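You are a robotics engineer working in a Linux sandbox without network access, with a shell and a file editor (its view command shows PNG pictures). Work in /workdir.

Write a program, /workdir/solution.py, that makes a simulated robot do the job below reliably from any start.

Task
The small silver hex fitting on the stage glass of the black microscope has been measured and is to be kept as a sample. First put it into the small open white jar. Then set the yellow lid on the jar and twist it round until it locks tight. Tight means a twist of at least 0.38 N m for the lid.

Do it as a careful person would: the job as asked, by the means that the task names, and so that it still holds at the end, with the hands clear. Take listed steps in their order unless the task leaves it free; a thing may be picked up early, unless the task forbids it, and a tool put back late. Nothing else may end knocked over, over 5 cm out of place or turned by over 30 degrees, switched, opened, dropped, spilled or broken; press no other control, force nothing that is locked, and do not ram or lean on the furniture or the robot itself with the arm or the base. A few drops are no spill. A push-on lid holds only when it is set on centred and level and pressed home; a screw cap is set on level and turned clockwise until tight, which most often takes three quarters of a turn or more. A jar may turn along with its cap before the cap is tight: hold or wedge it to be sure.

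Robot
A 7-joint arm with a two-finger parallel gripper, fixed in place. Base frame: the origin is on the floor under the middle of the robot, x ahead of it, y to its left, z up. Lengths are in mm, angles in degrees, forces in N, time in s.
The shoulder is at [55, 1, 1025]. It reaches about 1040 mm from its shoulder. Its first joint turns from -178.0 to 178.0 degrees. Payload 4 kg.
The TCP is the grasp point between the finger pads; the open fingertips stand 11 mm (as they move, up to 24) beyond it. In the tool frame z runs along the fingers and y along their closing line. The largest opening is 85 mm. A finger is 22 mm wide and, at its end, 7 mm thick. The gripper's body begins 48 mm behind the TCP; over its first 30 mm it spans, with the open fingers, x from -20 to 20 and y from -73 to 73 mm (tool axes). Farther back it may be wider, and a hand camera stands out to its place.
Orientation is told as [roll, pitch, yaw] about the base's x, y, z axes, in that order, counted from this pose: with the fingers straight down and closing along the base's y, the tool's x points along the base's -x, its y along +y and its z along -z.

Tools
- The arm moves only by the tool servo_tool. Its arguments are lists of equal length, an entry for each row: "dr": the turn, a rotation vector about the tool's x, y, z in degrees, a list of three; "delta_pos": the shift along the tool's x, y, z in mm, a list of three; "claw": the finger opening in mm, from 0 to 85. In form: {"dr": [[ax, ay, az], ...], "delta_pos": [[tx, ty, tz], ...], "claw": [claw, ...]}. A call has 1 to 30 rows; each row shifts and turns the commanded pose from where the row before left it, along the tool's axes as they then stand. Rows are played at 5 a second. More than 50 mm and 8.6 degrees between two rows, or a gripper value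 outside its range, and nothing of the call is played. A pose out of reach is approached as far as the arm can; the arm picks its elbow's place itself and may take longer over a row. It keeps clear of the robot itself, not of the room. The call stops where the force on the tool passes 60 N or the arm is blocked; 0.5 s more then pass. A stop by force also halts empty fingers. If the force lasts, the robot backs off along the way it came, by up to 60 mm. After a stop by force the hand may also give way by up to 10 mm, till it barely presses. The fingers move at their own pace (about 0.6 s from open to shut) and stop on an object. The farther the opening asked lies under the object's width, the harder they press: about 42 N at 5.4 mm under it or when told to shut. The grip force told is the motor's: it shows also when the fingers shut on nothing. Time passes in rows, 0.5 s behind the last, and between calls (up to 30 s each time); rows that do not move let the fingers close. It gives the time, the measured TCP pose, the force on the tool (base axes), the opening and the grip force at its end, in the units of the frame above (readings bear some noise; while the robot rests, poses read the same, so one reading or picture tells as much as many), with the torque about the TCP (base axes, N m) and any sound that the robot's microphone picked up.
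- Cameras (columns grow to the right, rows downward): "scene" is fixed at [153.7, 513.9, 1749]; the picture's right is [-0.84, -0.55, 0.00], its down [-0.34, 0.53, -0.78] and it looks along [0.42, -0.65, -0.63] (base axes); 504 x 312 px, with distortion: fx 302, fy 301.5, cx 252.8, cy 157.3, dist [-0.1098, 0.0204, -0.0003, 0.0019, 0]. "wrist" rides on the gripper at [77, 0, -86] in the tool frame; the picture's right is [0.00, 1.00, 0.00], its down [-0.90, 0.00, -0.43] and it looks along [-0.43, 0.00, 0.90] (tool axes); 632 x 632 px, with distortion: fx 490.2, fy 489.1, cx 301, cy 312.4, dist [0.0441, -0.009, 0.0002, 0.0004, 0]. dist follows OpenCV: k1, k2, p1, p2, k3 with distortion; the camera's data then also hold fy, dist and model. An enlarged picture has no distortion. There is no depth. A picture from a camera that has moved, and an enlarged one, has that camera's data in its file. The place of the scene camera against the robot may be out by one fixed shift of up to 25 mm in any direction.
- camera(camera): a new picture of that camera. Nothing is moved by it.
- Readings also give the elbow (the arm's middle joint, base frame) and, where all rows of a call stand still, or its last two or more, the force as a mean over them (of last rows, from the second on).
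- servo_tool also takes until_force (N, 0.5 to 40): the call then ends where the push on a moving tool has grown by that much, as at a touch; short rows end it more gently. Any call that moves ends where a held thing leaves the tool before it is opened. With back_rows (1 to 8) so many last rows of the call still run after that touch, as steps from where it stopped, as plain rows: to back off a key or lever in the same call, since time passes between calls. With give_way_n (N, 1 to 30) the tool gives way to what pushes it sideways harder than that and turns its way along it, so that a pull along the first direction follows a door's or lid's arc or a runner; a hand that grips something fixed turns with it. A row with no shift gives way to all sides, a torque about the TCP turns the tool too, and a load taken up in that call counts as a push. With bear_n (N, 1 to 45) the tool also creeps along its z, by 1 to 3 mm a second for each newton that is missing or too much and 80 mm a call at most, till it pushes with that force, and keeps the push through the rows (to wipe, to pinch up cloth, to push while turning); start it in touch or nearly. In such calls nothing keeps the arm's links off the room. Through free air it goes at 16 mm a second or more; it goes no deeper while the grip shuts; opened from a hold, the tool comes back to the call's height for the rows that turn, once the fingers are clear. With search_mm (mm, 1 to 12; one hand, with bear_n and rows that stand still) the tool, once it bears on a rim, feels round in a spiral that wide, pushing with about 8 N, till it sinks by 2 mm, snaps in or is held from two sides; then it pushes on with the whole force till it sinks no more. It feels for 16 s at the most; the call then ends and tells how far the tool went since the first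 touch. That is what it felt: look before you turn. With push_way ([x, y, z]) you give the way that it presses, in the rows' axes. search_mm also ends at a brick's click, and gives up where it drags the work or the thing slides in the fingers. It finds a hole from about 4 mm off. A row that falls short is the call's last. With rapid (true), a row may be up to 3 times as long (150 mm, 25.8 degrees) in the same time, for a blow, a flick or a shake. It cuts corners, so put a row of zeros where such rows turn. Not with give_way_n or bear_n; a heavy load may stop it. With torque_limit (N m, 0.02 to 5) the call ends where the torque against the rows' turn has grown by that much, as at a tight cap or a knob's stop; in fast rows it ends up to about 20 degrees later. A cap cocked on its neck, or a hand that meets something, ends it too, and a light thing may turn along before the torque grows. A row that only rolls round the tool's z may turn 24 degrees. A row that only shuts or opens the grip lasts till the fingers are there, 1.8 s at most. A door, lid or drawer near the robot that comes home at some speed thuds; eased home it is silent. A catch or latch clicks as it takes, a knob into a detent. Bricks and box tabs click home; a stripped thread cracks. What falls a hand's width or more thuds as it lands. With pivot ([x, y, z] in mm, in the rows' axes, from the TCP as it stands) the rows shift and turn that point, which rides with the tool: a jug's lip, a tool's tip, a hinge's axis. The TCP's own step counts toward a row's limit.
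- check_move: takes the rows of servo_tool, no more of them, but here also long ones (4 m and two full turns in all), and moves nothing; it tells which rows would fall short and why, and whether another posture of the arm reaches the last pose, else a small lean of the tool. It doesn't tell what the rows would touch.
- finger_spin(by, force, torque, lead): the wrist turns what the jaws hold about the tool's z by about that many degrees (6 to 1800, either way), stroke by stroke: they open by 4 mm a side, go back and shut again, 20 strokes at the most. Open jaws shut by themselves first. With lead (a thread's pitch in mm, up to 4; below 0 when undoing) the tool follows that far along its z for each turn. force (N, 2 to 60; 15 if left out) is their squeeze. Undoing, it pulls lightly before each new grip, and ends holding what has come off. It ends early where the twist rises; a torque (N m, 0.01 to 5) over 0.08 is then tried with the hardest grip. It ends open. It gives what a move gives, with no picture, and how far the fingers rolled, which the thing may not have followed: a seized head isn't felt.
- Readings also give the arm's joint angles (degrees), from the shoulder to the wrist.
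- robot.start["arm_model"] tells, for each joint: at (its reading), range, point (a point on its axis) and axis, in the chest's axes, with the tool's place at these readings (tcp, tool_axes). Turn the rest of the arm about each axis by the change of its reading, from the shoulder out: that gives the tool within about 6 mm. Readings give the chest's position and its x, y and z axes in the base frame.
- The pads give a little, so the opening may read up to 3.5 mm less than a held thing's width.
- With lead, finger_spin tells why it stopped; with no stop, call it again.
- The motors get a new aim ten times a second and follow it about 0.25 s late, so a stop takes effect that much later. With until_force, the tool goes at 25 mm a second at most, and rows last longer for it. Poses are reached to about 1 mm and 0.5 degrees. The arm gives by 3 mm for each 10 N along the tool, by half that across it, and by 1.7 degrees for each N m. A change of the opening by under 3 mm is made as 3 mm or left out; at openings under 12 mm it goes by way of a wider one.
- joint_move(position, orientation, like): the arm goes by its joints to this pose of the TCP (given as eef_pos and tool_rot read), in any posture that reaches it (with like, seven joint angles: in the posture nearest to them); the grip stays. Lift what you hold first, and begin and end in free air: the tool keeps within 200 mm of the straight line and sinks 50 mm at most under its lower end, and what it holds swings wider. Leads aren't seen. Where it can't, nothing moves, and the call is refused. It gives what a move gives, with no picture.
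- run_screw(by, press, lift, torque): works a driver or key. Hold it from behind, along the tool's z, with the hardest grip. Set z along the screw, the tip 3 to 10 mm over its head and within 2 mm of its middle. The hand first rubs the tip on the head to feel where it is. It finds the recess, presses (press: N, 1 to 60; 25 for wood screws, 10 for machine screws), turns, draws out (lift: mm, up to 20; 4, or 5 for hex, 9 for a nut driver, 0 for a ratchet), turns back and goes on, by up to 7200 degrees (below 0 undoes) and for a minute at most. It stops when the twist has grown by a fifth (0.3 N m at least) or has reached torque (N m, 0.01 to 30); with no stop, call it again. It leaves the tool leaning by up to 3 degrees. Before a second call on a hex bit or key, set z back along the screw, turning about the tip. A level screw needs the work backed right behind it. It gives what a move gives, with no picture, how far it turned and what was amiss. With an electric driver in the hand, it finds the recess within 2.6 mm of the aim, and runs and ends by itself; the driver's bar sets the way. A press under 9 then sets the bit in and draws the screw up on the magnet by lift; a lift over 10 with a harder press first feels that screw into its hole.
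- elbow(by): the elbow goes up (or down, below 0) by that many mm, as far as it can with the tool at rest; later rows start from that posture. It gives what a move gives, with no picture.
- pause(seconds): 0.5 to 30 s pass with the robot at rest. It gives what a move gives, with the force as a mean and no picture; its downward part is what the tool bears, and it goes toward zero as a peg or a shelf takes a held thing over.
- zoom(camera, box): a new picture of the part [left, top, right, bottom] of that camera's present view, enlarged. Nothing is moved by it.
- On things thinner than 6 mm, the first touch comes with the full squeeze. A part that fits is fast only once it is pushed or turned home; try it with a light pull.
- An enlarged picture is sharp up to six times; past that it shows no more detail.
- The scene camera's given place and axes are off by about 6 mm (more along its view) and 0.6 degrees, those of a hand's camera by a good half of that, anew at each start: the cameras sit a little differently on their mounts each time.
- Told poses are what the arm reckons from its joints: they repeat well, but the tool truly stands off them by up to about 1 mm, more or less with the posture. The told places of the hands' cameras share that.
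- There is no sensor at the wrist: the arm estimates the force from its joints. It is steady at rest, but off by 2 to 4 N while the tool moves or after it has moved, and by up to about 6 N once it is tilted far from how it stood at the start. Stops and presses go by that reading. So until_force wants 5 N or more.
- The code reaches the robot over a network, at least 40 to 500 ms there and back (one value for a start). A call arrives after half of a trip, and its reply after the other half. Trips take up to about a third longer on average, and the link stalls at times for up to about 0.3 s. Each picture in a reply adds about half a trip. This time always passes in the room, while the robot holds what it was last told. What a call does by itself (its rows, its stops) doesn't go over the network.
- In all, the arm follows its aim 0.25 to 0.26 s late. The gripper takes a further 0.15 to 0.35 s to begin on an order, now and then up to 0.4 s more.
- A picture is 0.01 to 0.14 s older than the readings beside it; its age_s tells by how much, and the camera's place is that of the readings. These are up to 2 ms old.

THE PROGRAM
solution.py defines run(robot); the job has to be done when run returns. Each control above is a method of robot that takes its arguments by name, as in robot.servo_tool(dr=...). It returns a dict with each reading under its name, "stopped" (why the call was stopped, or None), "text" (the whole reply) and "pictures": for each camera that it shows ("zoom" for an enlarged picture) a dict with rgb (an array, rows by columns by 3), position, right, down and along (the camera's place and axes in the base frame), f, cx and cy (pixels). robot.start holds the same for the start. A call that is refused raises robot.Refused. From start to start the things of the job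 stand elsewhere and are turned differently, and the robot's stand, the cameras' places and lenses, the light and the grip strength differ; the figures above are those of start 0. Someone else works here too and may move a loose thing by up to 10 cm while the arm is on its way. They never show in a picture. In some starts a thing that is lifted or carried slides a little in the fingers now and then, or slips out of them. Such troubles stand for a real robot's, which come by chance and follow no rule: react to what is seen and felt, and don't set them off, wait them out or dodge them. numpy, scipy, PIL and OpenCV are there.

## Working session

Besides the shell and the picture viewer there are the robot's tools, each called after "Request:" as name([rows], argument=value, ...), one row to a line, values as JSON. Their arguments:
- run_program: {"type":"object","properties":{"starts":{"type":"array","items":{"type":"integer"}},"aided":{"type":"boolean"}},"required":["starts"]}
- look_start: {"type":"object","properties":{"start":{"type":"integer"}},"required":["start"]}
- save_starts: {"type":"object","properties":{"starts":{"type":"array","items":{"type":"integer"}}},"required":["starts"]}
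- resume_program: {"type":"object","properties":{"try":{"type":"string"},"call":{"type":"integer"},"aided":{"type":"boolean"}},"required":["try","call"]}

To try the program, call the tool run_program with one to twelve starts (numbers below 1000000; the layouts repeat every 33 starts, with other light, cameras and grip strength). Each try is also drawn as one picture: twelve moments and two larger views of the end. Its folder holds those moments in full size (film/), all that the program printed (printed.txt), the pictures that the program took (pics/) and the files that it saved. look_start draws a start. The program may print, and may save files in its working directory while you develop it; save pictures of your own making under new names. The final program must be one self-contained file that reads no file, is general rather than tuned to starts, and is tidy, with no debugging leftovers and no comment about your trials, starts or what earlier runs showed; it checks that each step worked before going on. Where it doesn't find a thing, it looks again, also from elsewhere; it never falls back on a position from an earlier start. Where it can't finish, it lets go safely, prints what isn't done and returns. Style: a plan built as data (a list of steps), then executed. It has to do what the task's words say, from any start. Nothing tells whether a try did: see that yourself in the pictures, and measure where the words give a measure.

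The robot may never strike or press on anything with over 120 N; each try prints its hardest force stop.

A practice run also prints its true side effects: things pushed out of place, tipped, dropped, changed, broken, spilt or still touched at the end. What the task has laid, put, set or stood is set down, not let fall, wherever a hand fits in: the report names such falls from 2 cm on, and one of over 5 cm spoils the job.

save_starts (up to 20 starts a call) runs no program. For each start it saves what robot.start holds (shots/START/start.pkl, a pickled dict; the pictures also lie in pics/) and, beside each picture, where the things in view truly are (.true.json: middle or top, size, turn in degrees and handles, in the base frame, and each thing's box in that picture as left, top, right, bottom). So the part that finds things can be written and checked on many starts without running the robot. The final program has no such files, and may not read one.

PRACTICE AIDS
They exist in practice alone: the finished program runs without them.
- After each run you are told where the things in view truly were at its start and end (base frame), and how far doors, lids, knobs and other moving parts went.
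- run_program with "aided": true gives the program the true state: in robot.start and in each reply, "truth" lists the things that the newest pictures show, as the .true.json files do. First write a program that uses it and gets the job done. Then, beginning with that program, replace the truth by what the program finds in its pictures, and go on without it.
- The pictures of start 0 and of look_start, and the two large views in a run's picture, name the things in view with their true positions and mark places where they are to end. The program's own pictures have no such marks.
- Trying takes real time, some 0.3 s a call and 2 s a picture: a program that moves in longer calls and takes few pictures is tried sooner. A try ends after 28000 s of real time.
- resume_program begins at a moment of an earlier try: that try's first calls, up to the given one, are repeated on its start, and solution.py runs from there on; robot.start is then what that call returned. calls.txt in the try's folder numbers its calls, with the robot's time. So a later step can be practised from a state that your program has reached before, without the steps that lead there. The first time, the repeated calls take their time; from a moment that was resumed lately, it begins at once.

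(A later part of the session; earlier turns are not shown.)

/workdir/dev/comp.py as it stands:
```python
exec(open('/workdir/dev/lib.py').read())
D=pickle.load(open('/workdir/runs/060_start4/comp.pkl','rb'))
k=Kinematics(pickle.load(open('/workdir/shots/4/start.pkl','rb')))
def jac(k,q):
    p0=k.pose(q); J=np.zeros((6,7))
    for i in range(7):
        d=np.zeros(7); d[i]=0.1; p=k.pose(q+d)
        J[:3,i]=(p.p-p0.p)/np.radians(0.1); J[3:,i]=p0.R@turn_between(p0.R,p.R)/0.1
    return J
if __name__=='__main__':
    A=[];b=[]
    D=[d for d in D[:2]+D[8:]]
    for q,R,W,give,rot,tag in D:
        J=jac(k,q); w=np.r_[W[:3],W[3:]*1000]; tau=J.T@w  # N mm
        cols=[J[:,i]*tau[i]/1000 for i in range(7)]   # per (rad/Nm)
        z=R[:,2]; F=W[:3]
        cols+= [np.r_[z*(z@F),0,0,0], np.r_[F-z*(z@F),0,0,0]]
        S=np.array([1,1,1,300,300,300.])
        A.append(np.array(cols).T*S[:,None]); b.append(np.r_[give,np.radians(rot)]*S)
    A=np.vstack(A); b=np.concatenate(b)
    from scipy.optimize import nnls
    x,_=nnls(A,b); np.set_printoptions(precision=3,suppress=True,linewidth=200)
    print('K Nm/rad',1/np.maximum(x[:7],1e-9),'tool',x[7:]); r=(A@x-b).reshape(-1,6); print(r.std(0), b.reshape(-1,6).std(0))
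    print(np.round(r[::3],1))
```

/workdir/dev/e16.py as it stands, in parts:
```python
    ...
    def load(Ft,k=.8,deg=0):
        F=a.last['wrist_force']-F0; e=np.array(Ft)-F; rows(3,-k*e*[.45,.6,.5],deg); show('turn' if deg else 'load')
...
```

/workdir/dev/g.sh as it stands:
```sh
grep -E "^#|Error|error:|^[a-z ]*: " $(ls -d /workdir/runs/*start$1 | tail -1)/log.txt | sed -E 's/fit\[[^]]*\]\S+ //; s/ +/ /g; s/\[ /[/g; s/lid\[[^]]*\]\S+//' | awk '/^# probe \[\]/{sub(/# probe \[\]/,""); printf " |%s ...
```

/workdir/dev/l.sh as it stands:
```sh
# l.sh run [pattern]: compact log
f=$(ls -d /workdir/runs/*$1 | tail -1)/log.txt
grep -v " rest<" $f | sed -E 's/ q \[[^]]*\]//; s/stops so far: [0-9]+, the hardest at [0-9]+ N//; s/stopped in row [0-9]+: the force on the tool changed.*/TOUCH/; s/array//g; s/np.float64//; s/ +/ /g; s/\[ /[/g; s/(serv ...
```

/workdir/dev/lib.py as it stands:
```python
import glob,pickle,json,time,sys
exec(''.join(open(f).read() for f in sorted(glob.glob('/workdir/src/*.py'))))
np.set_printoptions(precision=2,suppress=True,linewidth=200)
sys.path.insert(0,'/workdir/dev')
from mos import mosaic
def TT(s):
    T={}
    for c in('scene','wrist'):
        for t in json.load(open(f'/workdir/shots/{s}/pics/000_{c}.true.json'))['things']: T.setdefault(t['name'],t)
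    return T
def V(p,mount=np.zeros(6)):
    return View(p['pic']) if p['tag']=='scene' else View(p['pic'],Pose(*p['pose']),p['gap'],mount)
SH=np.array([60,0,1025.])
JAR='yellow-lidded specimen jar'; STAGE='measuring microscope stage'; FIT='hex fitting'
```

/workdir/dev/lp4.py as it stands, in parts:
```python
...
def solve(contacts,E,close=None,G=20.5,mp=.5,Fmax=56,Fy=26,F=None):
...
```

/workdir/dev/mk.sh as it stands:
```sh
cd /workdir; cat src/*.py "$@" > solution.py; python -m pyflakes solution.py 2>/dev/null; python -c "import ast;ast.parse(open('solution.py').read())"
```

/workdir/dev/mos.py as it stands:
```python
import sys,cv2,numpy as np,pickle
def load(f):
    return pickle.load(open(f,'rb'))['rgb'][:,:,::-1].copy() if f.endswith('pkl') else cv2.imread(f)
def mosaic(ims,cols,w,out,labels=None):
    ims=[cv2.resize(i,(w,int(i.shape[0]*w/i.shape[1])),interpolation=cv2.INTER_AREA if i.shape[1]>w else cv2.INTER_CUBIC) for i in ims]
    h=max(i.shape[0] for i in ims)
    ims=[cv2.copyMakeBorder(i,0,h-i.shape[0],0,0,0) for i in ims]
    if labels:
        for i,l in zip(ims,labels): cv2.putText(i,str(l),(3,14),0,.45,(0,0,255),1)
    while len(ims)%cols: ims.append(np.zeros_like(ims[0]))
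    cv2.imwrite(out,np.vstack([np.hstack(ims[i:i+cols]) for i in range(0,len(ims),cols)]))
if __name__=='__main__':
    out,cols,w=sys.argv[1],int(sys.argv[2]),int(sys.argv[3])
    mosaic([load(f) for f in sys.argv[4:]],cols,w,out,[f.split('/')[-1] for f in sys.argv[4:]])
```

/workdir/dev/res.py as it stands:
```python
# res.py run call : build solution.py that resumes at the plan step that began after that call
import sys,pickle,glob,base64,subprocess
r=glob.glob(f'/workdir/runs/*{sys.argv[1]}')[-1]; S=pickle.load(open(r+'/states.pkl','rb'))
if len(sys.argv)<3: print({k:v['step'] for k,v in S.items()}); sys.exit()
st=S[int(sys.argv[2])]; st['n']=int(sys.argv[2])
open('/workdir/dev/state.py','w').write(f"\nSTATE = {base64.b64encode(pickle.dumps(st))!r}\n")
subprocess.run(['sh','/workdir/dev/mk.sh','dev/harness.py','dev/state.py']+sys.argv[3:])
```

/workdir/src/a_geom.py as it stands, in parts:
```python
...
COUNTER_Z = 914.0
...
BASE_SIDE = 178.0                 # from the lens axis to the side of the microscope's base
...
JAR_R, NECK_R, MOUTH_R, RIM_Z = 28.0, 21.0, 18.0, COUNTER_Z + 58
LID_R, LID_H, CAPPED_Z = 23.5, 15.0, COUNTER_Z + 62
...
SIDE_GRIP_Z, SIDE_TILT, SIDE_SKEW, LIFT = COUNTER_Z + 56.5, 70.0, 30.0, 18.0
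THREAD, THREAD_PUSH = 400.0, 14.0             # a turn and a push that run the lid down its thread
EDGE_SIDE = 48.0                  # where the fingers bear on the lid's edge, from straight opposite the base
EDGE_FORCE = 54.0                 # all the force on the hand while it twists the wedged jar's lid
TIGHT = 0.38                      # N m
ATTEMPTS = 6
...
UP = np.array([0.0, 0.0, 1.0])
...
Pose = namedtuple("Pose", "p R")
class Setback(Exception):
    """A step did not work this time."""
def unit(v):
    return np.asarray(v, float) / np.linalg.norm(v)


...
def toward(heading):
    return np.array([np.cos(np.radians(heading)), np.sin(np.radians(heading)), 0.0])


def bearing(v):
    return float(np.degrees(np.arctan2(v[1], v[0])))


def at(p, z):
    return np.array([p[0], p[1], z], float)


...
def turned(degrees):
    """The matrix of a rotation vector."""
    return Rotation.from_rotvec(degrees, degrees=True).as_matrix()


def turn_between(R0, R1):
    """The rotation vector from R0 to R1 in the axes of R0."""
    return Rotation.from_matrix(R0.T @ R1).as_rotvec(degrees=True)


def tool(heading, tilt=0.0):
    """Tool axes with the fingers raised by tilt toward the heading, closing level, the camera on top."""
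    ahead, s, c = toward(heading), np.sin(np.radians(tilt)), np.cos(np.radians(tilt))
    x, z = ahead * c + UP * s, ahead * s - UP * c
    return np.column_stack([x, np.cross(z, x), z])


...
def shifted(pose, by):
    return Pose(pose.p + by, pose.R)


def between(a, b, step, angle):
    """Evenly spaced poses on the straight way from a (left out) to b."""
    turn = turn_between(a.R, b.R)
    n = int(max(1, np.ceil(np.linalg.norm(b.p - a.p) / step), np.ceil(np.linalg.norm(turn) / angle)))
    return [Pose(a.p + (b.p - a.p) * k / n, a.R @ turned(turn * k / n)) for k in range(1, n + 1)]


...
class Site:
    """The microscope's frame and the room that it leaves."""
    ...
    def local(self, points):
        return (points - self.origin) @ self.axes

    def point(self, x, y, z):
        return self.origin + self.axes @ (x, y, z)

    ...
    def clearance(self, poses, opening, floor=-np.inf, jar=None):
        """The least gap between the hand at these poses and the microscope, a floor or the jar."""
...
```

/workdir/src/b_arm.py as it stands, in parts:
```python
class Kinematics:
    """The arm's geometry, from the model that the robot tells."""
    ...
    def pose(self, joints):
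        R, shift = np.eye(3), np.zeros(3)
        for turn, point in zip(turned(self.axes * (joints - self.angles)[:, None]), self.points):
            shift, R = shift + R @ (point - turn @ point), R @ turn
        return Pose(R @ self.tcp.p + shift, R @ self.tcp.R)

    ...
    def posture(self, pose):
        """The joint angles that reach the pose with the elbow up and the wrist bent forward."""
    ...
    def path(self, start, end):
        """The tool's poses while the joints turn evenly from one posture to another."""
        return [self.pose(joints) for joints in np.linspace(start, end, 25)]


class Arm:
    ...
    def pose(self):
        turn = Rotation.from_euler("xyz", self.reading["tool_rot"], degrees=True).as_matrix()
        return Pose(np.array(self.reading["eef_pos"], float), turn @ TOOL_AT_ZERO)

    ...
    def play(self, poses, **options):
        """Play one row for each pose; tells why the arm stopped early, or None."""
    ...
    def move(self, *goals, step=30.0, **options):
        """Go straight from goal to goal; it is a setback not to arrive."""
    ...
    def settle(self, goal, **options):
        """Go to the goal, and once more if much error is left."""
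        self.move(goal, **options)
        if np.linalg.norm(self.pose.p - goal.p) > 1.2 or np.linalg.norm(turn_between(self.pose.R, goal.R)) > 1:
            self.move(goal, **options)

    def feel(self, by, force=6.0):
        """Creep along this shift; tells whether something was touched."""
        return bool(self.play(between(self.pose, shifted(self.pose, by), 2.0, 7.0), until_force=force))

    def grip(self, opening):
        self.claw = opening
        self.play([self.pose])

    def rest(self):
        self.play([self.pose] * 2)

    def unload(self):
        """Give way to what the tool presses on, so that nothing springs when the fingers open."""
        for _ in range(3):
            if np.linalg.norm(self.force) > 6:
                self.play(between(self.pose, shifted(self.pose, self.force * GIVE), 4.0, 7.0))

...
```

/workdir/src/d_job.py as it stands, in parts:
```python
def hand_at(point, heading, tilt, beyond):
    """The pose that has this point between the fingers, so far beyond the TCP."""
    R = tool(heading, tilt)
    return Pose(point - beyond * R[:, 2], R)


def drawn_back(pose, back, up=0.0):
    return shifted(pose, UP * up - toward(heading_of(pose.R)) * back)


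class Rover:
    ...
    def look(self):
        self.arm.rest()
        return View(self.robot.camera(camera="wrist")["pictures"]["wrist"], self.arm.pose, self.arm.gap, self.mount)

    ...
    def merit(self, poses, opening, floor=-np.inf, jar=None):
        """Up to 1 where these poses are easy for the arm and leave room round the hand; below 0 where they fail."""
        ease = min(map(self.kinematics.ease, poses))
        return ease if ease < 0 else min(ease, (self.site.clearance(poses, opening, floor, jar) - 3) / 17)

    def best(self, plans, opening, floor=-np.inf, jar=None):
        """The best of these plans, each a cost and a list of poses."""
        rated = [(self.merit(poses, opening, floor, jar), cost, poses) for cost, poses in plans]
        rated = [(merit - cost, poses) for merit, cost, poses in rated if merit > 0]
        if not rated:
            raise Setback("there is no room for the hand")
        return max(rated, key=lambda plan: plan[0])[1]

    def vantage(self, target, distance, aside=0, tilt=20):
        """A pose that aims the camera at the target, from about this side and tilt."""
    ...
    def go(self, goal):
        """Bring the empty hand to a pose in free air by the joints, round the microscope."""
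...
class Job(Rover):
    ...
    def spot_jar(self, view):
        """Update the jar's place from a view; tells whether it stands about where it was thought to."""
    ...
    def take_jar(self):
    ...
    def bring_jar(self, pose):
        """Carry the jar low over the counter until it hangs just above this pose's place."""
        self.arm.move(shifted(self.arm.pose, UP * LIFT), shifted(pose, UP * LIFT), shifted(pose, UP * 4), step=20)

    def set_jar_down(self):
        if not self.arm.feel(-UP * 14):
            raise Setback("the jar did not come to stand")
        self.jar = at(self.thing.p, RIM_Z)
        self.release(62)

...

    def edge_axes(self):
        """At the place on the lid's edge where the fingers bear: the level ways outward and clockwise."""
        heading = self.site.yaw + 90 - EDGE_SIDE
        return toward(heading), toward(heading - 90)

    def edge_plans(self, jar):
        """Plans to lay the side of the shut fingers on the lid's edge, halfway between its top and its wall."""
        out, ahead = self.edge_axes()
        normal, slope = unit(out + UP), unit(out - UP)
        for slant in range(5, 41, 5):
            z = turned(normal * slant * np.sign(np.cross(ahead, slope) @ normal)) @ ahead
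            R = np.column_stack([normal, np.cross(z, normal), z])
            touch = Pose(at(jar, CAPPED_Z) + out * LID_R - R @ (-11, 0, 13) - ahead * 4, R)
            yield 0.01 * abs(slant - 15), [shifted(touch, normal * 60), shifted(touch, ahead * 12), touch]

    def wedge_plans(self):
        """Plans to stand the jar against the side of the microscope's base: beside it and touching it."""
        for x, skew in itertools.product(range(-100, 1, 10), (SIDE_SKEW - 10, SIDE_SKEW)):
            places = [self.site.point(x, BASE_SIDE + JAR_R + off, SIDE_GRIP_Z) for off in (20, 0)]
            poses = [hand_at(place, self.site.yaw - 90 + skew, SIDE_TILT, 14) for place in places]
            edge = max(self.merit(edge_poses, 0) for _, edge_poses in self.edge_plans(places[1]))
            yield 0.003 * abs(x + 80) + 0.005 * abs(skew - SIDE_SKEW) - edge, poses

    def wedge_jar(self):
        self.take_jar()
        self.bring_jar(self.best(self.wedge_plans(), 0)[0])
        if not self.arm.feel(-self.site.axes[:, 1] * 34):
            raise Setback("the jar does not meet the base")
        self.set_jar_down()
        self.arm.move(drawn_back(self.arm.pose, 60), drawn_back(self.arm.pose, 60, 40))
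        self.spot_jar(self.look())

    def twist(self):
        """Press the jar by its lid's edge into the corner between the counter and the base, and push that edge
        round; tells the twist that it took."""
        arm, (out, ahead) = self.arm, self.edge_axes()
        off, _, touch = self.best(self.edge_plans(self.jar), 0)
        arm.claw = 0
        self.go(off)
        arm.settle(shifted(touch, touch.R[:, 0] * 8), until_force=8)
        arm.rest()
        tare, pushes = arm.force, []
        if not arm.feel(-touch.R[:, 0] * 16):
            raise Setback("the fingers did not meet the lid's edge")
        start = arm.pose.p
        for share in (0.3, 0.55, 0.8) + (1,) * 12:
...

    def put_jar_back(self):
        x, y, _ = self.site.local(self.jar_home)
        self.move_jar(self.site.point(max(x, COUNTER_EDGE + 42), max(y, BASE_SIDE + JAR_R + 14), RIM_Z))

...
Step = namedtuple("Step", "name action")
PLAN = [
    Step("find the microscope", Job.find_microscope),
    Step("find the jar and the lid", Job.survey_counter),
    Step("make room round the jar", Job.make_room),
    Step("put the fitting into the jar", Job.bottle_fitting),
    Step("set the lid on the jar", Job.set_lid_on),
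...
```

```bash
cd /workdir && cat > dev/x13.py <<'EOF'

def experiment(j):
    arm = j.arm; arm.claw = 85
    for (x, y), d, aside, tilt in (((-140, 20), 330, 0, 70), ((-140, 20), 260, 0, 30), ((-140, 100), 260, -60, 60), ((-140, -120), 300, 30, 60)):
        try:
            j.go(j.vantage(j.site.point(x, y, 950), d, aside, tilt)); j.look()
        except (Setback, j.robot.Refused) as e: print('#', e)
    import pickle; pickle.dump((j.site.origin, j.site.yaw, j.mount), open('site.pkl', 'wb'))
PLAN[:] = PLAN[:2] + [Step("x", experiment)]
ATTEMPTS = 1
EOF
sh dev/mk.sh dev/harness.py dev/x13.py; cat dev/pv.py; python - <<'EOF'
exec(open('/workdir/dev/lib.py').read())
S=pickle.load(open('/workdir/dev/sites2.pkl','rb'))
for s,(o,yaw) in S.items():
    site=Site(o,yaw); k=Kinematics(pickle.load(open(f'/workdir/shots/{s}/start.pkl','rb')))
    print(s,site.local(k.shoulder).round(),round(yaw),end=' | ')
EOF
```

```text
# pv.py run idx... : mosaic of logged pictures
import sys,pickle,glob,cv2
sys.path.insert(0,'/workdir/dev')
from mos import mosaic
r=glob.glob(f'/workdir/runs/*{sys.argv[1]}')[-1]
pics,T=pickle.load(open(r+'/pics.pkl','rb'))
idx=[int(i) for i in sys.argv[2:]] or range(len(pics))
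n=len(idx); cols=min(n,4 if n<=12 else 6); w=min(632,1700//cols)
mosaic([pics[i]['pic']['rgb'][:,:,::-1].copy() for i in idx],cols,w,'/workdir/pics/m.png',[f"{i} {pics[i]['tag'][:22]}" for i in idx])
0 [-630.  201. 1025.] 0 | 1 [-597.  209. 1025.] 45 | 3 [-529.  152. 1025.] 0 | 4 [-680.  251. 1025.] 0 | 5 [-680.  251. 1025.] 0 | 6 [-630.  201. 1025.] 0 | 7 [-530.  -49. 1025.] 0 | 8 [-630.  301. 1025.] 0 | 9 [-630.  201. 1025.] 0 | 10 [-630.  251. 1025.] 0 | 11 [-580.  251. 1025.] 0 | 12 [-630.  -49. 1025.] 0 | 13 [-680.  251. 1025.] 0 | 14 [-530.  351. 1025.] 0 | 15 [-680.  251. 1025.] 0 | 16 [-680.  251. 1025.] 0 | 17 [-647.  244. 1025.] -45 | 18 [-680.  251. 1025.] 0 | 19 [-795.  250. 1025.] -45 | 20 [-548.  508. 1025.] 45 | 21 [-547.  308. 1025.] 45 | 22 [-488.  394. 1025.] 90 | 23 [-680.  251. 1025.] 0 | 24 [-580.  301. 1025.] 0 | 25 [-678.  335. 1025.] -45 | 26 [-630.  301. 1025.] 0 | 27 [-630.  251. 1025.] 0 | 28 [-680.  201. 1025.] 0 | 29 [-498.  458. 1025.] 45 | 30 [-630.  251. 1025.] 0 | 31 [-580.  201. 1025.] 0 | 32 [-630.  251. 1025.] 0 | 
```

Request:
run_program(starts=[4], aided=true)

```text
start 4: the program ran to its end; ended at 80 s after 33 calls; force stops 0; side effects: none; picture: runs/061_start4/film.png
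truly, at the start (base frame, mm): hex fitting middle [743.0, -209.0, 1155.0], turned -68.0 degrees; yellow-lidded specimen jar middle [738.0, 131.0, 943.0], turned -35.0 degrees; measuring microscope lamp dial middle [591.0, -140.0, 978.0], turned to 180.0 degrees (shut 0.0, open 180.0); lid middle [550.0, 256.0, 921.0], turned -90.0 degrees
truly, at the end (base frame, mm): hex fitting middle [743.0, -209.0, 1155.0], turned -68.0 degrees; yellow-lidded specimen jar middle [738.0, 131.0, 943.0], turned -35.0 degrees; measuring microscope lamp dial middle [591.0, -140.0, 978.0], turned to 180.0 degrees (shut 0.0, open 180.0); measuring microscope front feed screw middle [574.0, -313.0, 1062.0], turned to 0.0 degrees (shut -3600.0, open 3600.0); measuring microscope cross slide middle [739.0, -250.0, 1062.0], slid to 0.0 (shut -20.0, open 20.0); measuring microscope stage middle [740.0, -251.0, 1114.0], slid to 0.0 (shut -20.0, open 20.0); lid middle [550.0, 256.0, 921.0], turned -90.0 degrees; third counter unit shallow drawer middle [680.0, 105.0, 766.0], slid to 0.0 (shut 0.0, open 394.0); instrument case middle [900.0, 176.0, 944.0], turned -90.0 degrees; fourth counter unit shallow drawer middle [680.0, -360.0, 765.0], slid to 0.0 (shut 0.0, open 394.0)
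truly, parts that move: measuring microscope lamp dial turns from 0 (shut) to 180 (open) degrees: 180 at the start, 180 to 180 on the way, 180 at the end; measuring microscope stage slides from -20 (shut) to 20 (open) mm: 0 at the start, 0 to 0 on the way, 0 at the end; measuring microscope head slides from 0 (shut) to 40 (open) mm: 10 at the start, 10 to 10 on the way, 10 at the end; measuring microscope cross slide slides from -20 (shut) to 20 (open) mm: 0 at the start, 0 to 0 on the way, 0 at the end; measuring microscope front feed screw turns from -3600 (shut) to 3600 (open) degrees: 0 at the start, 0 to 0 on the way, 0 at the end; third counter unit shallow drawer slides from 0 (shut) to 394 (open) mm: 0 at the start, 0 to 0 on the way, 0 at the end; digital indicator data button slides from 0 (shut) to 3 (open) mm: -0 at the start, -0 to -0 on the way, -0 at the end; measuring microscope side feed screw turns from -3600 (shut) to 3600 (open) degrees: 0 at the start, 0 to 0 on the way, 0 at the end
```

```bash
cd /workdir && python dev/pv.py 061_start4 7 8 9 10; python - <<'EOF'
import sys,pickle,cv2
sys.path.insert(0,'/workdir/dev')
from mos import mosaic
import numpy as np
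pics,T=pickle.load(open('/workdir/runs/061_start4/pics.pkl','rb'))
print(len(pics))
ims=[(255*(p['pic']['rgb'][:,:,::-1]/255.)**0.6).astype(np.uint8) for p in pics[-4:]]
mosaic(ims,2,632,'/workdir/pics/m.png',list('abcd'))
for t in T.values(): print({k:v for k,v in t.items() if k in('name','centre','size','yaw')})
EOF
```

```text
10
{'name': 'hex fitting', 'centre': [743.0, -209.0, 1155.0], 'size': [30.0, 26.0, 30.0], 'yaw': -68.0}
{'name': 'yellow-lidded specimen jar', 'centre': [738.0, 131.0, 943.0], 'size': [56.0, 56.0, 58.0], 'yaw': -35.0}
{'name': 'measuring microscope lamp dial', 'centre': [591.0, -140.0, 978.0]}
{'name': 'lid', 'centre': [550.0, 256.0, 921.0], 'size': [47.0, 47.0, 15.0], 'yaw': -90.0}
{'name': 'measuring microscope front feed screw', 'centre': [574.0, -313.0, 1062.0]}
{'name': 'measuring microscope stage', 'centre': [740.0, -251.0, 1114.0]}
{'name': 'measuring microscope head', 'centre': [785.0, -250.0, 1423.0]}
{'name': 'measuring microscope cross slide', 'centre': [739.0, -250.0, 1062.0]}
{'name': 'micrometer case', 'centre': [650.0, 456.0, 926.0], 'size': [240.0, 120.0, 24.0], 'yaw': -90.0}
{'name': 'outside micrometer', 'centre': [650.0, 451.0, 935.0], 'size': [158.0, 66.0, 18.0], 'yaw': -90.0}
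{'name': 'third counter unit shallow drawer', 'centre': [680.0, 105.0, 766.0]}
{'name': 'instrument case', 'centre': [900.0, 176.0, 944.0], 'size': [100.0, 160.0, 60.0], 'yaw': -90.0}
{'name': 'digital indicator data button', 'centre': [791.0, 575.0, 1069.0]}
{'name': 'measuring microscope side feed screw', 'centre': [743.0, -516.0, 1124.0]}
{'name': 'fourth counter unit shallow drawer', 'centre': [680.0, -360.0, 765.0]}Traceback (most recent call last):
  File "/workdir/dev/pv.py", line 9, in <module>
    mosaic([pics[i]['pic']['rgb'][:,:,::-1].copy() for i in idx],cols,w,'/workdir/pics/m.png',[f"{i} {pics[i]['tag'][:22]}" for i in idx])
            ~~~~^^^
IndexError: list index out of range
```

View /workdir/pics/m.png

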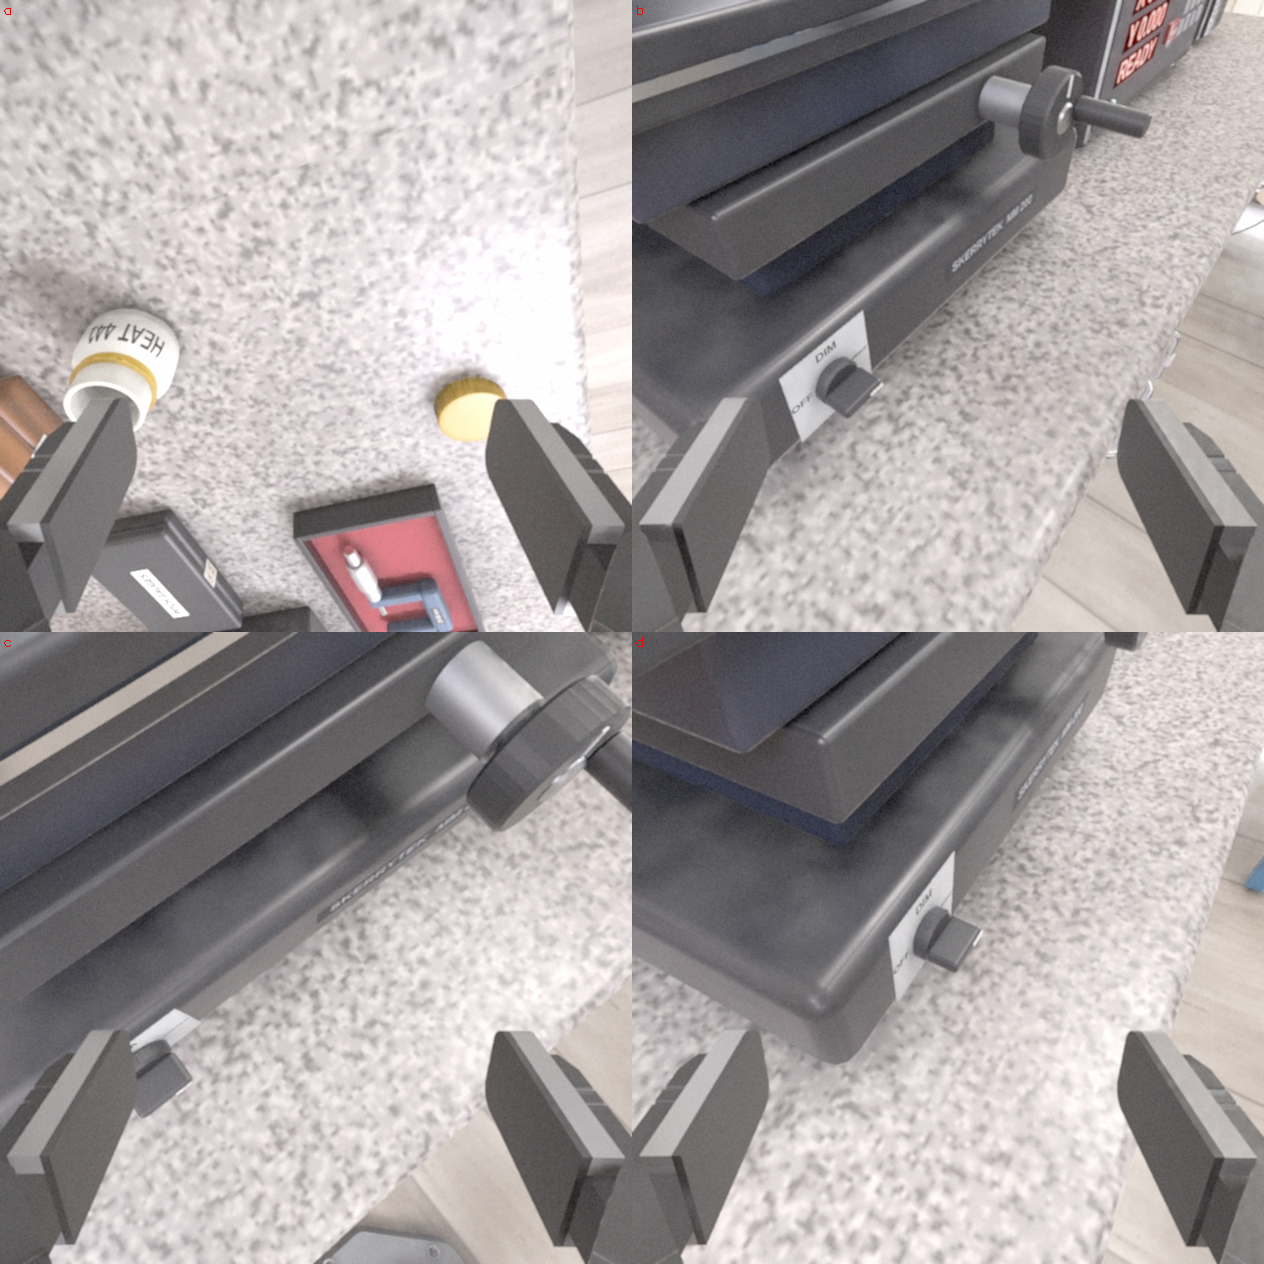

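```bash
cd /workdir && cat > dev/lay5.py <<'EOF'
exec(open('/workdir/dev/lib.py').read())
from comp import jac
K=np.array([1720,1170,650,770,400,480,300.])*1000
S=pickle.load(open('/workdir/dev/sites2.pkl','rb'))
L={}
for s,(o,yaw) in S.items():
    site=Site(o,yaw); k=Kinematics(pickle.load(open(f'/workdir/shots/{s}/start.pkl','rb')))
    L.setdefault(tuple(site.local(k.shoulder)[:2].round(-1).astype(int)),(s,site,k))
def comp(k,pose,q=None):
    J=jac(k,k.posture(pose) if q is None else q)[:3]; z=pose.R[:,2]
    return J@np.diag(1/K)@J.T+0.07*np.eye(3)+0.3*np.outer(z,z)
def contact(site,jar,face,al,sl,gam,flip=1):
    h=site.yaw+face; out,ahead=toward(h-al),toward(h-al-90)
    s,c=np.sin(np.radians(sl)),np.cos(np.radians(sl)); n,slope=out*s+UP*c,out*c-UP*s
    if gam is None:
        x=-ahead*flip; R=np.column_stack([x,np.cross(-n,x),-n]); cp=np.array([0,0,23.6])
    else:
        z=ahead*np.cos(np.radians(gam))+slope*np.sin(np.radians(gam)); R=np.column_stack([n,np.cross(z,n),z]); cp=np.array([-11,0,9])
    p=Pose(site.point(*jar,CAPPED_Z)+LID_R*out-R@cp,R)
    F=toward(h-90)*16+toward(h)*34+UP*40
    return [p,shifted(p,n*25),shifted(p,ahead*10)],unit(F)
if __name__=='__main__':
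  print(' '*28,' '.join(f"{a:4d},{b:<4d}" for a,b in L))
  for name,jar,face,gam,flip in [('side',(-79,206),90,30,1),('side',(-115,206),90,30,1),('side',(-20,206),90,30,1),('side',(-115,206),90,None,1),('side',(-115,206),90,None,-1),('side',(-60,206),90,None,1),('front',(-168,40),180,30,1),('front',(-168,40),180,60,1),('front',(-168,40),180,None,1),('front',(-168,40),180,None,-1),('front',(-168,0),180,None,1)]:
    row=[]
    for s,site,k in L.values():
        P,u=contact(site,jar,face,64,40,gam,flip); e=min(map(k.ease,P))
        row.append(f"{38/np.linalg.norm(comp(k,P[0])@u):3.0f} e{max(e,-.9):4.1f}")
    print(f"{name:5s}{str(jar):12s}{str(gam):4s}{flip:2d} c{site.clearance(P,0,COUNTER_Z):3.0f}",' '.join(row))
EOF
cd dev && python lay5.py
```

```text
                             -630,200  -600,210  -530,150  -680,250  -530,-50  -630,300  -630,250  -580,250  -630,-50  -530,350  -650,240  -800,250  -550,510  -550,310  -490,390  -580,300  -680,340  -680,200  -500,460  -580,200 
side (-79, 206)  30   1 c 47  52 e 1.0  54 e 1.0  62 e 1.0  48 e 1.0  62 e 1.0  50 e 1.0  51 e 1.0  55 e 1.0  54 e 1.0  56 e 0.1  50 e 1.0  42 e 1.0  49 e 0.4  56 e 0.5  59 e-0.7  53 e 1.0  46 e 1.0  49 e 1.0  55 e-0.5  56 e 1.0
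side (-115, 206) 30   1 c 47  55 e 1.0  57 e 1.0  66 e 1.0  50 e 1.0  66 e 1.0  52 e 1.0  54 e 1.0  58 e 0.8  57 e 1.0  60 e-0.5  52 e 1.0  44 e 1.0  52 e-0.1  59 e 0.0  63 e-0.9  56 e 0.5  48 e 1.0  51 e 1.0  59 e-0.9  59 e 1.0
side (-20, 206)  30   1 c 47  48 e 1.0  50 e 1.0  56 e 1.0  45 e 1.0  57 e 1.0  46 e 1.0  47 e 1.0  50 e 1.0  50 e 1.0  51 e 0.9  46 e 1.0  40 e 1.0  45 e 1.0  51 e 1.0  53 e 0.2  49 e 1.0  43 e 1.0  45 e 1.0  50 e 0.4  51 e 1.0
side (-115, 206) None 1 c  0  67 e-0.9  66 e-0.9  66 e-0.9  65 e-0.9  71 e-0.9  65 e-0.9  66 e-0.9  64 e-0.9  69 e-0.9  64 e-0.4  66 e-0.9  64 e-0.9  61 e-0.8  64 e-0.8  65 e 0.3  64 e-0.9  64 e-0.9  66 e-0.9  63 e 0.2  65 e-0.9
side (-115, 206) None-1 c  0  67 e-0.9  66 e-0.9  66 e-0.9  65 e-0.9  71 e-0.9  65 e-0.9  66 e-0.9  64 e-0.9  69 e-0.9  64 e-0.4  66 e-0.9  64 e-0.9  61 e-0.8  64 e-0.8  65 e 0.3  64 e-0.9  64 e-0.9  66 e-0.9  63 e 0.2  65 e-0.9
side (-60, 206)  None 1 c  0  66 e-0.9  66 e-0.9  67 e-0.9  64 e-0.9  70 e-0.9  64 e-0.9  65 e-0.9  66 e-0.9  68 e-0.9  63 e-0.9  65 e-0.9  63 e-0.9  62 e-0.9  64 e-0.9  63 e-0.5  65 e-0.9  63 e-0.9  65 e-0.9  61 e-0.8  67 e-0.9
front(-168, 40)  30   1 c  0  90 e-0.5  93 e-0.3  92 e 0.5  87 e-0.2  70 e-0.9  93 e-0.3  93 e-0.6  97 e-0.4  70 e 0.3 102 e-0.6  91 e-0.5  72 e 0.8  83 e-0.1 102 e-0.6 102 e-0.5  99 e-0.6  86 e 0.4  85 e-0.6  94 e 0.1  94 e-0.1
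front(-168, 40)  60   1 c  0  92 e 1.0  96 e 0.9  97 e 0.3  87 e 0.9  78 e 0.5  94 e 0.5  94 e 1.0  99 e 0.9  72 e 1.0 102 e 0.2  92 e 1.0  72 e-0.1  91 e-0.9 102 e 0.6 101 e-0.3  99 e 0.7  86 e-0.2  86 e 1.0  93 e-0.9  97 e 0.8
front(-168, 40)  None 1 c  9  87 e 0.6  90 e 0.7  96 e 1.0  81 e-0.1  81 e 1.0  84 e-0.3  86 e 0.2  91 e 0.3  74 e 1.0  87 e-0.5  85 e 0.2  69 e-0.6  70 e 0.4  90 e-0.2  84 e-0.2  88 e-0.2  78 e-0.6  82 e 0.3  77 e 0.3  92 e 0.8
front(-168, 40)  None-1 c  0  87 e 1.0  90 e 1.0  96 e 1.0  81 e 1.0  81 e 1.0  84 e 1.0  86 e 1.0  91 e 1.0  74 e 1.0  87 e 0.8  85 e 1.0  69 e 1.0  70 e 0.4  90 e 1.0  84 e 0.5  88 e 1.0  78 e 1.0  82 e 1.0  77 e 0.3  92 e 1.0
front(-168, 0)   None 1 c  9  87 e 0.3  89 e 0.3  96 e 1.0  80 e-0.4  85 e 1.0  81 e-0.6  85 e-0.2  89 e-0.1  77 e 1.0  83 e-0.4  83 e-0.2  68 e-0.3  66 e 0.3  86 e-0.6  80 e 0.3  85 e-0.6  75 e-0.2  82 e 0.0  73 e 0.2  91 e 0.4
```

```bash
cd /workdir/dev && cat lp6.py | head -70; cat > lay6.py <<'EOF'
from lay5 import *
def ik(k,pose,q,j3):
    q=q.copy()
    for t in np.linspace(q[2],j3,8):
        for _ in range(4):
            q[2]=t; p=k.pose(q); e=np.r_[pose.p-p.p, np.radians(p.R@turn_between(p.R,pose.R))]
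            J=np.delete(jac(k,q),2,1); d=np.linalg.solve(J,e); q=q+np.degrees(np.insert(d,2,0))
    return q
for key in [(-680,250),(-800,250),(-630,200)]:
    s,site,k=L[key]
    for gam in (15,30,45):
        P,u=contact(site,(-110,206),90,64,40,gam); row=[]
        for j3 in (-80,-60,-40,-20,0,20,40,60):
            q=ik(k,P[0],k.posture(P[0]),j3); row.append(f"{j3}:{38/np.linalg.norm(comp(k,P[0],q)@u):3.0f} j2 {q[1]:.0f} j6 {q[5]:.0f}")
        print(key,gam,' | '.join(row))
EOF
python lay6.py
```

```text
from lp4 import *
def geo(al,slope,gam,half):
    # plane tangent at alpha with this slope; edges in it at gam from the tangent; contacts half degrees to each side
    a,s,g=np.radians([al,slope,gam]); out=np.array([np.sin(a),np.cos(a),0]); ah=np.array([np.cos(a),-np.sin(a),0])
    n0=out*np.sin(s)+z*np.cos(s); sl=out*np.cos(s)-z*np.sin(s); e=ah*np.cos(g)+sl*np.sin(g); y=np.cross(n0,e); y*=np.sign(y@ah); C=[]
    for sg in ((1,-1) if half else (0,)):
        b=a+sg*np.radians(half); p=23.5*np.array([np.sin(b),np.cos(b),0]); n=U(np.cross(e,np.cross(z,p))); n*=-np.sign(n@(z+p/23.5)); C.append((p+62*z,n,sg))
    return C,y,n0
def lp(C,y,n0,E,axial=0,G=17,mp=.5,Fmax=56,Fy=24,F=None):
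    H=[];sp=[]
    for p,n,sg in C:
        k=cone(p,n,mp); H+=k; sp+=[-sg*w[:3]@y/2-axial*w[:3]@n0 for w in k]
    A=np.array(E+H).T; h=np.r_[np.zeros(len(E)),np.ones(len(H))]; sp=np.r_[np.zeros(len(E)),sp]
    Aub=np.vstack([DIRS@(A[:3]*h),-A[1]*h,sp]); b=np.r_[np.full(len(DIRS),Fmax),Fy,G]; Aeq,beq=A,np.zeros(6)
    if F is not None: Aeq,beq,Aub,b=np.vstack([A,A[:3]*h]),np.r_[beq,-np.array(F)],sp[None],[G]
    r=linprog(A[5]*h,A_ub=Aub,b_ub=b,A_eq=Aeq,b_eq=beq)
    if r.status: return 0,np.zeros(3),0
    return -A[5]*h@r.x/1000,-(A[:3]*h)@r.x,sp@r.x
if __name__=='__main__':
  E=env(19,.3,.27)
  for slope in (20,30,40):
   for gam,half in ((90,0),(30,25),(30,38),(45,25),(45,38),(90,30)):
    row=[]
    for al in (35,50,65,80):
        C,y,n0=geo(al,slope,gam,half); T,F,s=lp(C,y,n0,E)
        row.append(f"{al}: {T:.2f} x{F[0]:.0f} s{s:.0f} ("+' '.join(f"{lp(C,y,n0,E,F=(fx,24,49))[0]*100:.0f}" for fx in (2,6,10,14,18))+')')
    print('sl',slope,'gam',gam,'h',half,' | '.join(row))
(-680, 250) 15 -80: 73 j2 81 j6 137 | -60: 64 j2 66 j6 121 | -40: 58 j2 55 j6 105 | -20: 55 j2 49 j6 90 | 0: 55 j2 47 j6 77 | 20: 57 j2 48 j6 64 | 40: 59 j2 53 j6 50 | 60: 60 j2 62 j6 33
(-680, 250) 30 -80: 61 j2 71 j6 120 | -60: 52 j2 55 j6 101 | -40: 49 j2 44 j6 85 | -20: 48 j2 39 j6 73 | 0: 50 j2 37 j6 61 | 20: 52 j2 38 j6 50 | 40: 56 j2 42 j6 37 | 60: 58 j2 51 j6 21
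(-680, 250) 45 -80: 49 j2 59 j6 94 | -60: 45 j2 44 j6 75 | -40: 44 j2 34 j6 62 | -20: 44 j2 29 j6 51 | 0: 46 j2 27 j6 43 | 20: 49 j2 28 j6 35 | 40: 51 j2 32 j6 26 | 60: 49 j2 39 j6 18
(-800, 250) 15 -80: 55 j2 84 j6 119 | -60: 53 j2 72 j6 109 | -40: 50 j2 63 j6 97 | -20: 48 j2 58 j6 85 | 0: 47 j2 55 j6 73 | 20: 48 j2 56 j6 61 | 40: 48 j2 61 j6 48 | 60: 47 j2 69 j6 36
(-800, 250) 30 -80: 50 j2 76 j6 107 | -60: 46 j2 62 j6 93 | -40: 43 j2 53 j6 79 | -20: 42 j2 47 j6 67 | 0: 43 j2 45 j6 55 | 20: 45 j2 46 j6 44 | 40: 48 j2 51 j6 31 | 60: 49 j2 59 j6 16
(-800, 250) 45 -80: 44 j2 68 j6 87 | -60: 40 j2 54 j6 71 | -40: 39 j2 45 j6 58 | -20: 39 j2 39 j6 46 | 0: 41 j2 37 j6 36 | 20: 43 j2 38 j6 26 | 40: 46 j2 42 j6 15 | 60: 40 j2 50 j6 5
(-630, 200) 15 -80: 87 j2 81 j6 146 | -60: 73 j2 65 j6 127 | -40: 65 j2 54 j6 109 | -20: 62 j2 48 j6 94 | 0: 61 j2 46 j6 81 | 20: 62 j2 47 j6 68 | 40: 63 j2 52 j6 54 | 60: 63 j2 61 j6 39
(-630, 200) 30 -80: 72 j2 70 j6 128 | -60: 59 j2 53 j6 108 | -40: 54 j2 43 j6 91 | -20: 53 j2 37 j6 78 | 0: 54 j2 35 j6 66 | 20: 57 j2 36 j6 55 | 40: 60 j2 40 j6 42 | 60: 63 j2 49 j6 26
(-630, 200) 45 -80: 55 j2 57 j6 103 | -60: 49 j2 41 j6 82 | -40: 47 j2 32 j6 68 | -20: 47 j2 27 j6 58 | 0: 49 j2 25 j6 49 | 20: 52 j2 26 j6 41 | 40: 55 j2 29 j6 31 | 60: 56 j2 36 j6 20
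```

```bash
cd /workdir && python - <<'EOF'
s=open('src/a_geom.py').read()
a=s.index("EDGE_SIDE = 48.0"); b=s.index("TIGHT = 0.38")
s=s[:a]+'''EDGE_SIDE = 67.0                  # where the fingers bear on the lid's edge, from straight opposite the base
EDGE_SLOPE, EDGE_STROKE = 40.0, 14.0          # how their side slopes there, and how far it may drive the edge
EDGE_FORCE = np.array([13.0, 32.0, 42.0])     # on the hand at the end of a twist, in the microscope's frame
'''+s[b:]
open('src/a_geom.py','w').write(s)
s=open('src/d_job.py').read()
a=s.index("    def edge_axes(self):"); b=s.index("    def put_jar_back(self):")
s=s[:a]+'''    def edge_plans(self, jar):
        """Plans to lay the side of the shut fingers on the lid's edge. Low, level fingers push the hardest."""
        heading = self.site.yaw - EDGE_SIDE
        edge = at(jar, CAPPED_Z) + toward(heading + 90) * LID_R
        for slant in range(10, 41, 5):
            R = turned(-toward(heading) * EDGE_SLOPE) @ tool(heading + slant, 90)
            middle = Pose(edge - R @ (-11, 0, 11), R)
            first, last = (shifted(middle, toward(heading) * way) for way in (-5, EDGE_STROKE - 5))
            yield 0.012 * slant, [shifted(first, R[:, 0] * 50), last, first]

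    def wedge_plans(self):
        """Plans to stand the jar against the side of the microscope's base: beside it and touching it."""
        for x, skew in itertools.product(range(-100, 21, 10), (SIDE_SKEW - 10, SIDE_SKEW, SIDE_SKEW + 10)):
            places = [self.site.point(x, BASE_SIDE + JAR_R + off, SIDE_GRIP_Z) for off in (20, 0)]
            poses = [hand_at(place, self.site.yaw - 90 + skew, SIDE_TILT, 14) for place in places]
            edge = max(self.merit(plan, 0, COUNTER_Z) - cost for cost, plan in self.edge_plans(places[1]))
            yield 0.003 * x + 0.005 * abs(skew - SIDE_SKEW) - edge, poses

    def wedge_jar(self):
        self.take_jar()
        self.bring_jar(self.best(self.wedge_plans(), 0)[0])
        if not self.arm.feel(-self.site.axes[:, 1] * 34):
            raise Setback("the jar does not meet the base")
        self.set_jar_down()
        self.arm.move(drawn_back(self.arm.pose, 60), drawn_back(self.arm.pose, 60, 40))
        self.spot_jar(self.look())

    def twist(self, tare):
        """Press the jar by its lid's edge into the corner between the counter and the base, ever harder and off
        centre, so that the lid turns; tells the twist that it took."""
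        arm, start, twists = self.arm, self.arm.pose.p, []
        goal, full = self.site.axes @ unit(EDGE_FORCE), np.linalg.norm(EDGE_FORCE)
        for _ in range(14):
            force, ahead = arm.force - tare, toward(bearing(arm.pose.R[:, 0]) - 90)
            twists.append(-force @ ahead * LID_R / 1000)
            self.probe(*(force @ self.site.axes), np.linalg.norm(arm.force), 100 * twists[-1], (arm.pose.p - start) @ ahead, 90 - bearing(arm.pose.R[:, 0] @ self.site.axes))
            step = 0.7 * (force - goal * min(full, np.linalg.norm(force) * 0.6 + 24))
            if (arm.pose.p - start) @ ahead > EDGE_STROKE or arm.play(between(arm.pose, shifted(arm.pose, step), 4, 7)):
                break
        return max(twists)

    def probe(self, *values):
        pass

    def tighten_lid(self):
        arm = self.arm
        above, _, touch = self.best(self.edge_plans(self.jar), 0, COUNTER_Z)
        away = touch.R[:, 0]
        self.go(above)
        arm.grip(0)
        arm.settle(shifted(touch, away * 6), until_force=8)
        arm.rest()
        tare = arm.force
        if not arm.feel(-away * 14):
            raise Setback("the fingers did not meet the lid's edge")
        twist = self.twist(tare)
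        arm.unload()
        arm.move(shifted(arm.pose, away * 50))
        arm.rest()
        self.probe(*((arm.force - tare) @ self.site.axes), twist * 100)
        self.spot_jar(self.look())

'''+s[b:]
open('src/d_job.py','w').write(s)
EOF
python dev/res.py 045_start4; cat > dev/stop.py <<'EOF'

del PLAN[-1]
ATTEMPTS = 1
EOF
```

```text
{0: 'find the microscope', 7: 'find the jar and the lid', 22: 'make room round the jar', 37: 'put the fitting into the jar', 70: 'set the lid on the jar', 87: 'run the lid down its thread', 104: 'wedge the jar', 120: 'twist the lid tight'}
```

```bash
cd /workdir && python dev/res.py 045_start4 104 dev/stop.py
```

```text
(no output)
```

Request:
resume_program(try="runs/045_start4", call=104, aided=true)

```text
start 4: the program ran to its end; ended at 294 s after 50 calls; force stops 0; side effects: none; picture: runs/062_start4/film.png
truly, at the start (base frame, mm): hex fitting middle [743.0, -209.0, 1155.0], turned -68.0 degrees; yellow-lidded specimen jar middle [738.0, 131.0, 943.0], turned -35.0 degrees; measuring microscope lamp dial middle [591.0, -140.0, 978.0], turned to 180.0 degrees (shut 0.0, open 180.0); lid middle [550.0, 256.0, 921.0], turned -90.0 degrees
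truly, at the end (base frame, mm): yellow-lidded specimen jar middle [631.0, -44.0, 943.0], turned -109.0 degrees; lid middle [631.0, -44.0, 968.0], turned -145.0 degrees; measuring microscope lamp dial middle [591.0, -140.0, 978.0], turned to 180.0 degrees (shut 0.0, open 180.0); measuring microscope cross slide middle [739.0, -250.0, 1062.0], slid to 0.0 (shut -20.0, open 20.0); measuring microscope stage middle [740.0, -251.0, 1114.0], slid to 0.0 (shut -20.0, open 20.0); third counter unit shallow drawer middle [680.0, 105.0, 766.0], slid to 0.0 (shut 0.0, open 394.0); instrument case middle [900.0, 176.0, 944.0], turned -90.0 degrees
truly, parts that move: measuring microscope lamp dial turns from 0 (shut) to 180 (open) degrees: 180 at the start, 180 to 180 on the way, 180 at the end; measuring microscope stage slides from -20 (shut) to 20 (open) mm: 0 at the start, 0 to 0 on the way, 0 at the end; measuring microscope head slides from 0 (shut) to 40 (open) mm: 10 at the start, 10 to 10 on the way, 10 at the end; measuring microscope cross slide slides from -20 (shut) to 20 (open) mm: 0 at the start, 0 to 0 on the way, 0 at the end; third counter unit shallow drawer slides from 0 (shut) to 394 (open) mm: 0 at the start, 0 to 0 on the way, 0 at the end; digital indicator data button slides from 0 (shut) to 3 (open) mm: -0 at the start, -0 to -0 on the way, -0 at the end; digital indicator head slides from 0 (shut) to 60 (open) mm: 60 at the start, 60 to 60 on the way, 60 at the end; digital indicator power button slides from 0 (shut) to 3 (open) mm: -0 at the start, -0 to -0 on the way, -0 at the end
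```

```bash
cd /workdir && sh dev/g.sh 4 220; sh dev/l.sh start4 "STEP|PIC|tighten|wedge" 200 | grep -v "twist<"
```

```text
# probe [-1.5 0. 0.6 3.2 1.4 0. 66.3] jar[636, -44, 943]y-105t0  REL -27
# probe [4.3 11.9 19.1 23.4 21.1 2. 65.3] jar[636, -45, 943]y-106t1  REL -28
# probe [9.1 18. 28.8 35.8 28.7 2.9 64.2] jar[635, -45, 942]y-106t1  REL -31
# probe [9.2 23.4 34.7 43.2 39.5 4.3 63.5] jar[634, -45, 943]y-107t1  REL -33
# probe [7.7 25.5 36. 44.9 44.8 5.2 62.6] jar[633, -45, 943]y-108t1  REL -35
# probe [7.3 26.1 36.5 45.5 45.7 5.2 61.6] jar[633, -45, 943]y-109t1  REL -35
# probe [-2.4 -0.9 -3. 45.7] jar[631, -44, 943]y-109t0  REL -36
STEP wedge the jar call 104
108 PIC 0 take_jar<wedge_jar<action fit[590, 81, 933]y-162t0 jar[589, 83, 943]y-110t0 lid[589, 83, 968]y-137t0 REL -27
109 t229 move<take_jar<wedge_jar [559.9 149. 974.8] h-65.0 t69.9 r0.0 F [2.6 -1.1 0. ] Tz -0.1 g 66.5 0.2 
111 PIC 1 take_jar<wedge_jar<action fit[590, 81, 933]y-162t0 jar[589, 83, 943]y-110t0 lid[589, 83, 968]y-137t0 REL -27
114 t239 move<bring_jar<wedge_jar [632.2 -13.4 979.8] h-60.1 t70.1 r0.1 F [2.9 -0.6 -1.9] Tz -0.24 g 47.1 20.4 
115 t242 feel<wedge_jar<action [632.1 -29.9 980. ] h-59.7 t69.7 r-0.3 F [2.4 -0.6 -2.6] Tz -0.21 g 47.1 21.0 TOUCH
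116 t244 feel<set_jar_down<wedge_jar [631.9 -29.4 974.7] h-60.1 t70.3 r-0.1 F [2.6 0.6 -0.3] Tz -0.38 g 47.1 20.9 TOUCH
118 t247 move<wedge_jar<action [601.8 22.3 1014.3] h-60.1 t69.7 r0.0 F [3.5 0.6 -2. ] Tz -0.44 g 61.9 0.0 
120 PIC 2 wedge_jar<action fit[641, -44, 933]y-157t0 jar[640, -43, 943]y-105t0 lid[640, -43, 968]y-132t0 REL -27
STEP twist the lid tight call 120
121 t252 swing<go<tighten_lid [689.2 -3.2 1023.7] h-53.9 t83.4 r36.2 F [2.6 -0.5 -0.8] Tz -0.3 g 61.9 0.0 
122 t254 grip<tighten_lid<action [689.1 -3.1 1023.9] h-53.7 t83.4 r36.1 F [2.7 -0.6 -0.9] Tz -0.3 g 0.0 15.9 
123 t256 move<settle<tighten_lid [662.7 -13.7 990.6] h-54.2 t84.0 r36.4 F [4.3 -1.5 0.1] Tz -0.36 g 0.0 15.7 
125 t260 feel<tighten_lid<action [656.6 -16. 984.2] h-54.2 t84.0 r36.3 F [2.8 -1.5 0.6] Tz -0.03 g 0.0 16.1 TOUCH
138 t272 move<tighten_lid<action [685.6 -11.2 1019.7] h-52.8 t86.1 r35.4 F [2. -2.5 -2.9] Tz -0.16 g 0.0 15.5 stops so far: 1
142 PIC 3 tighten_lid<action fit[632, -46, 933]y-161t0 jar[631, -44, 943]y-109t0 lid[631, -44, 968]y-145t0 REL -36
145 PIC 4 views<search_counter<spot_jar<tighten_lid<action fit[632, -46, 933]y-161t0 jar[631, -44, 943]y-109t0 lid[631, -44, 968]y-145t0 REL -36
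148 PIC 5 views<search_counter<spot_jar<tighten_lid<action fit[632, -46, 933]y-161t0 jar[631, -44, 943]y-109t0 lid[631, -44, 968]y-145t0 REL -36
151 PIC 6 views<search_counter<spot_jar<tighten_lid<action fit[632, -46, 933]y-161t0 jar[631, -44, 943]y-109t0 lid[631, -44, 968]y-145t0 REL -36
154 PIC 7 views<search_counter<spot_jar<tighten_lid<action fit[632, -46, 933]y-161t0 jar[631, -44, 943]y-109t0 lid[631, -44, 968]y-145t0 REL -36
```

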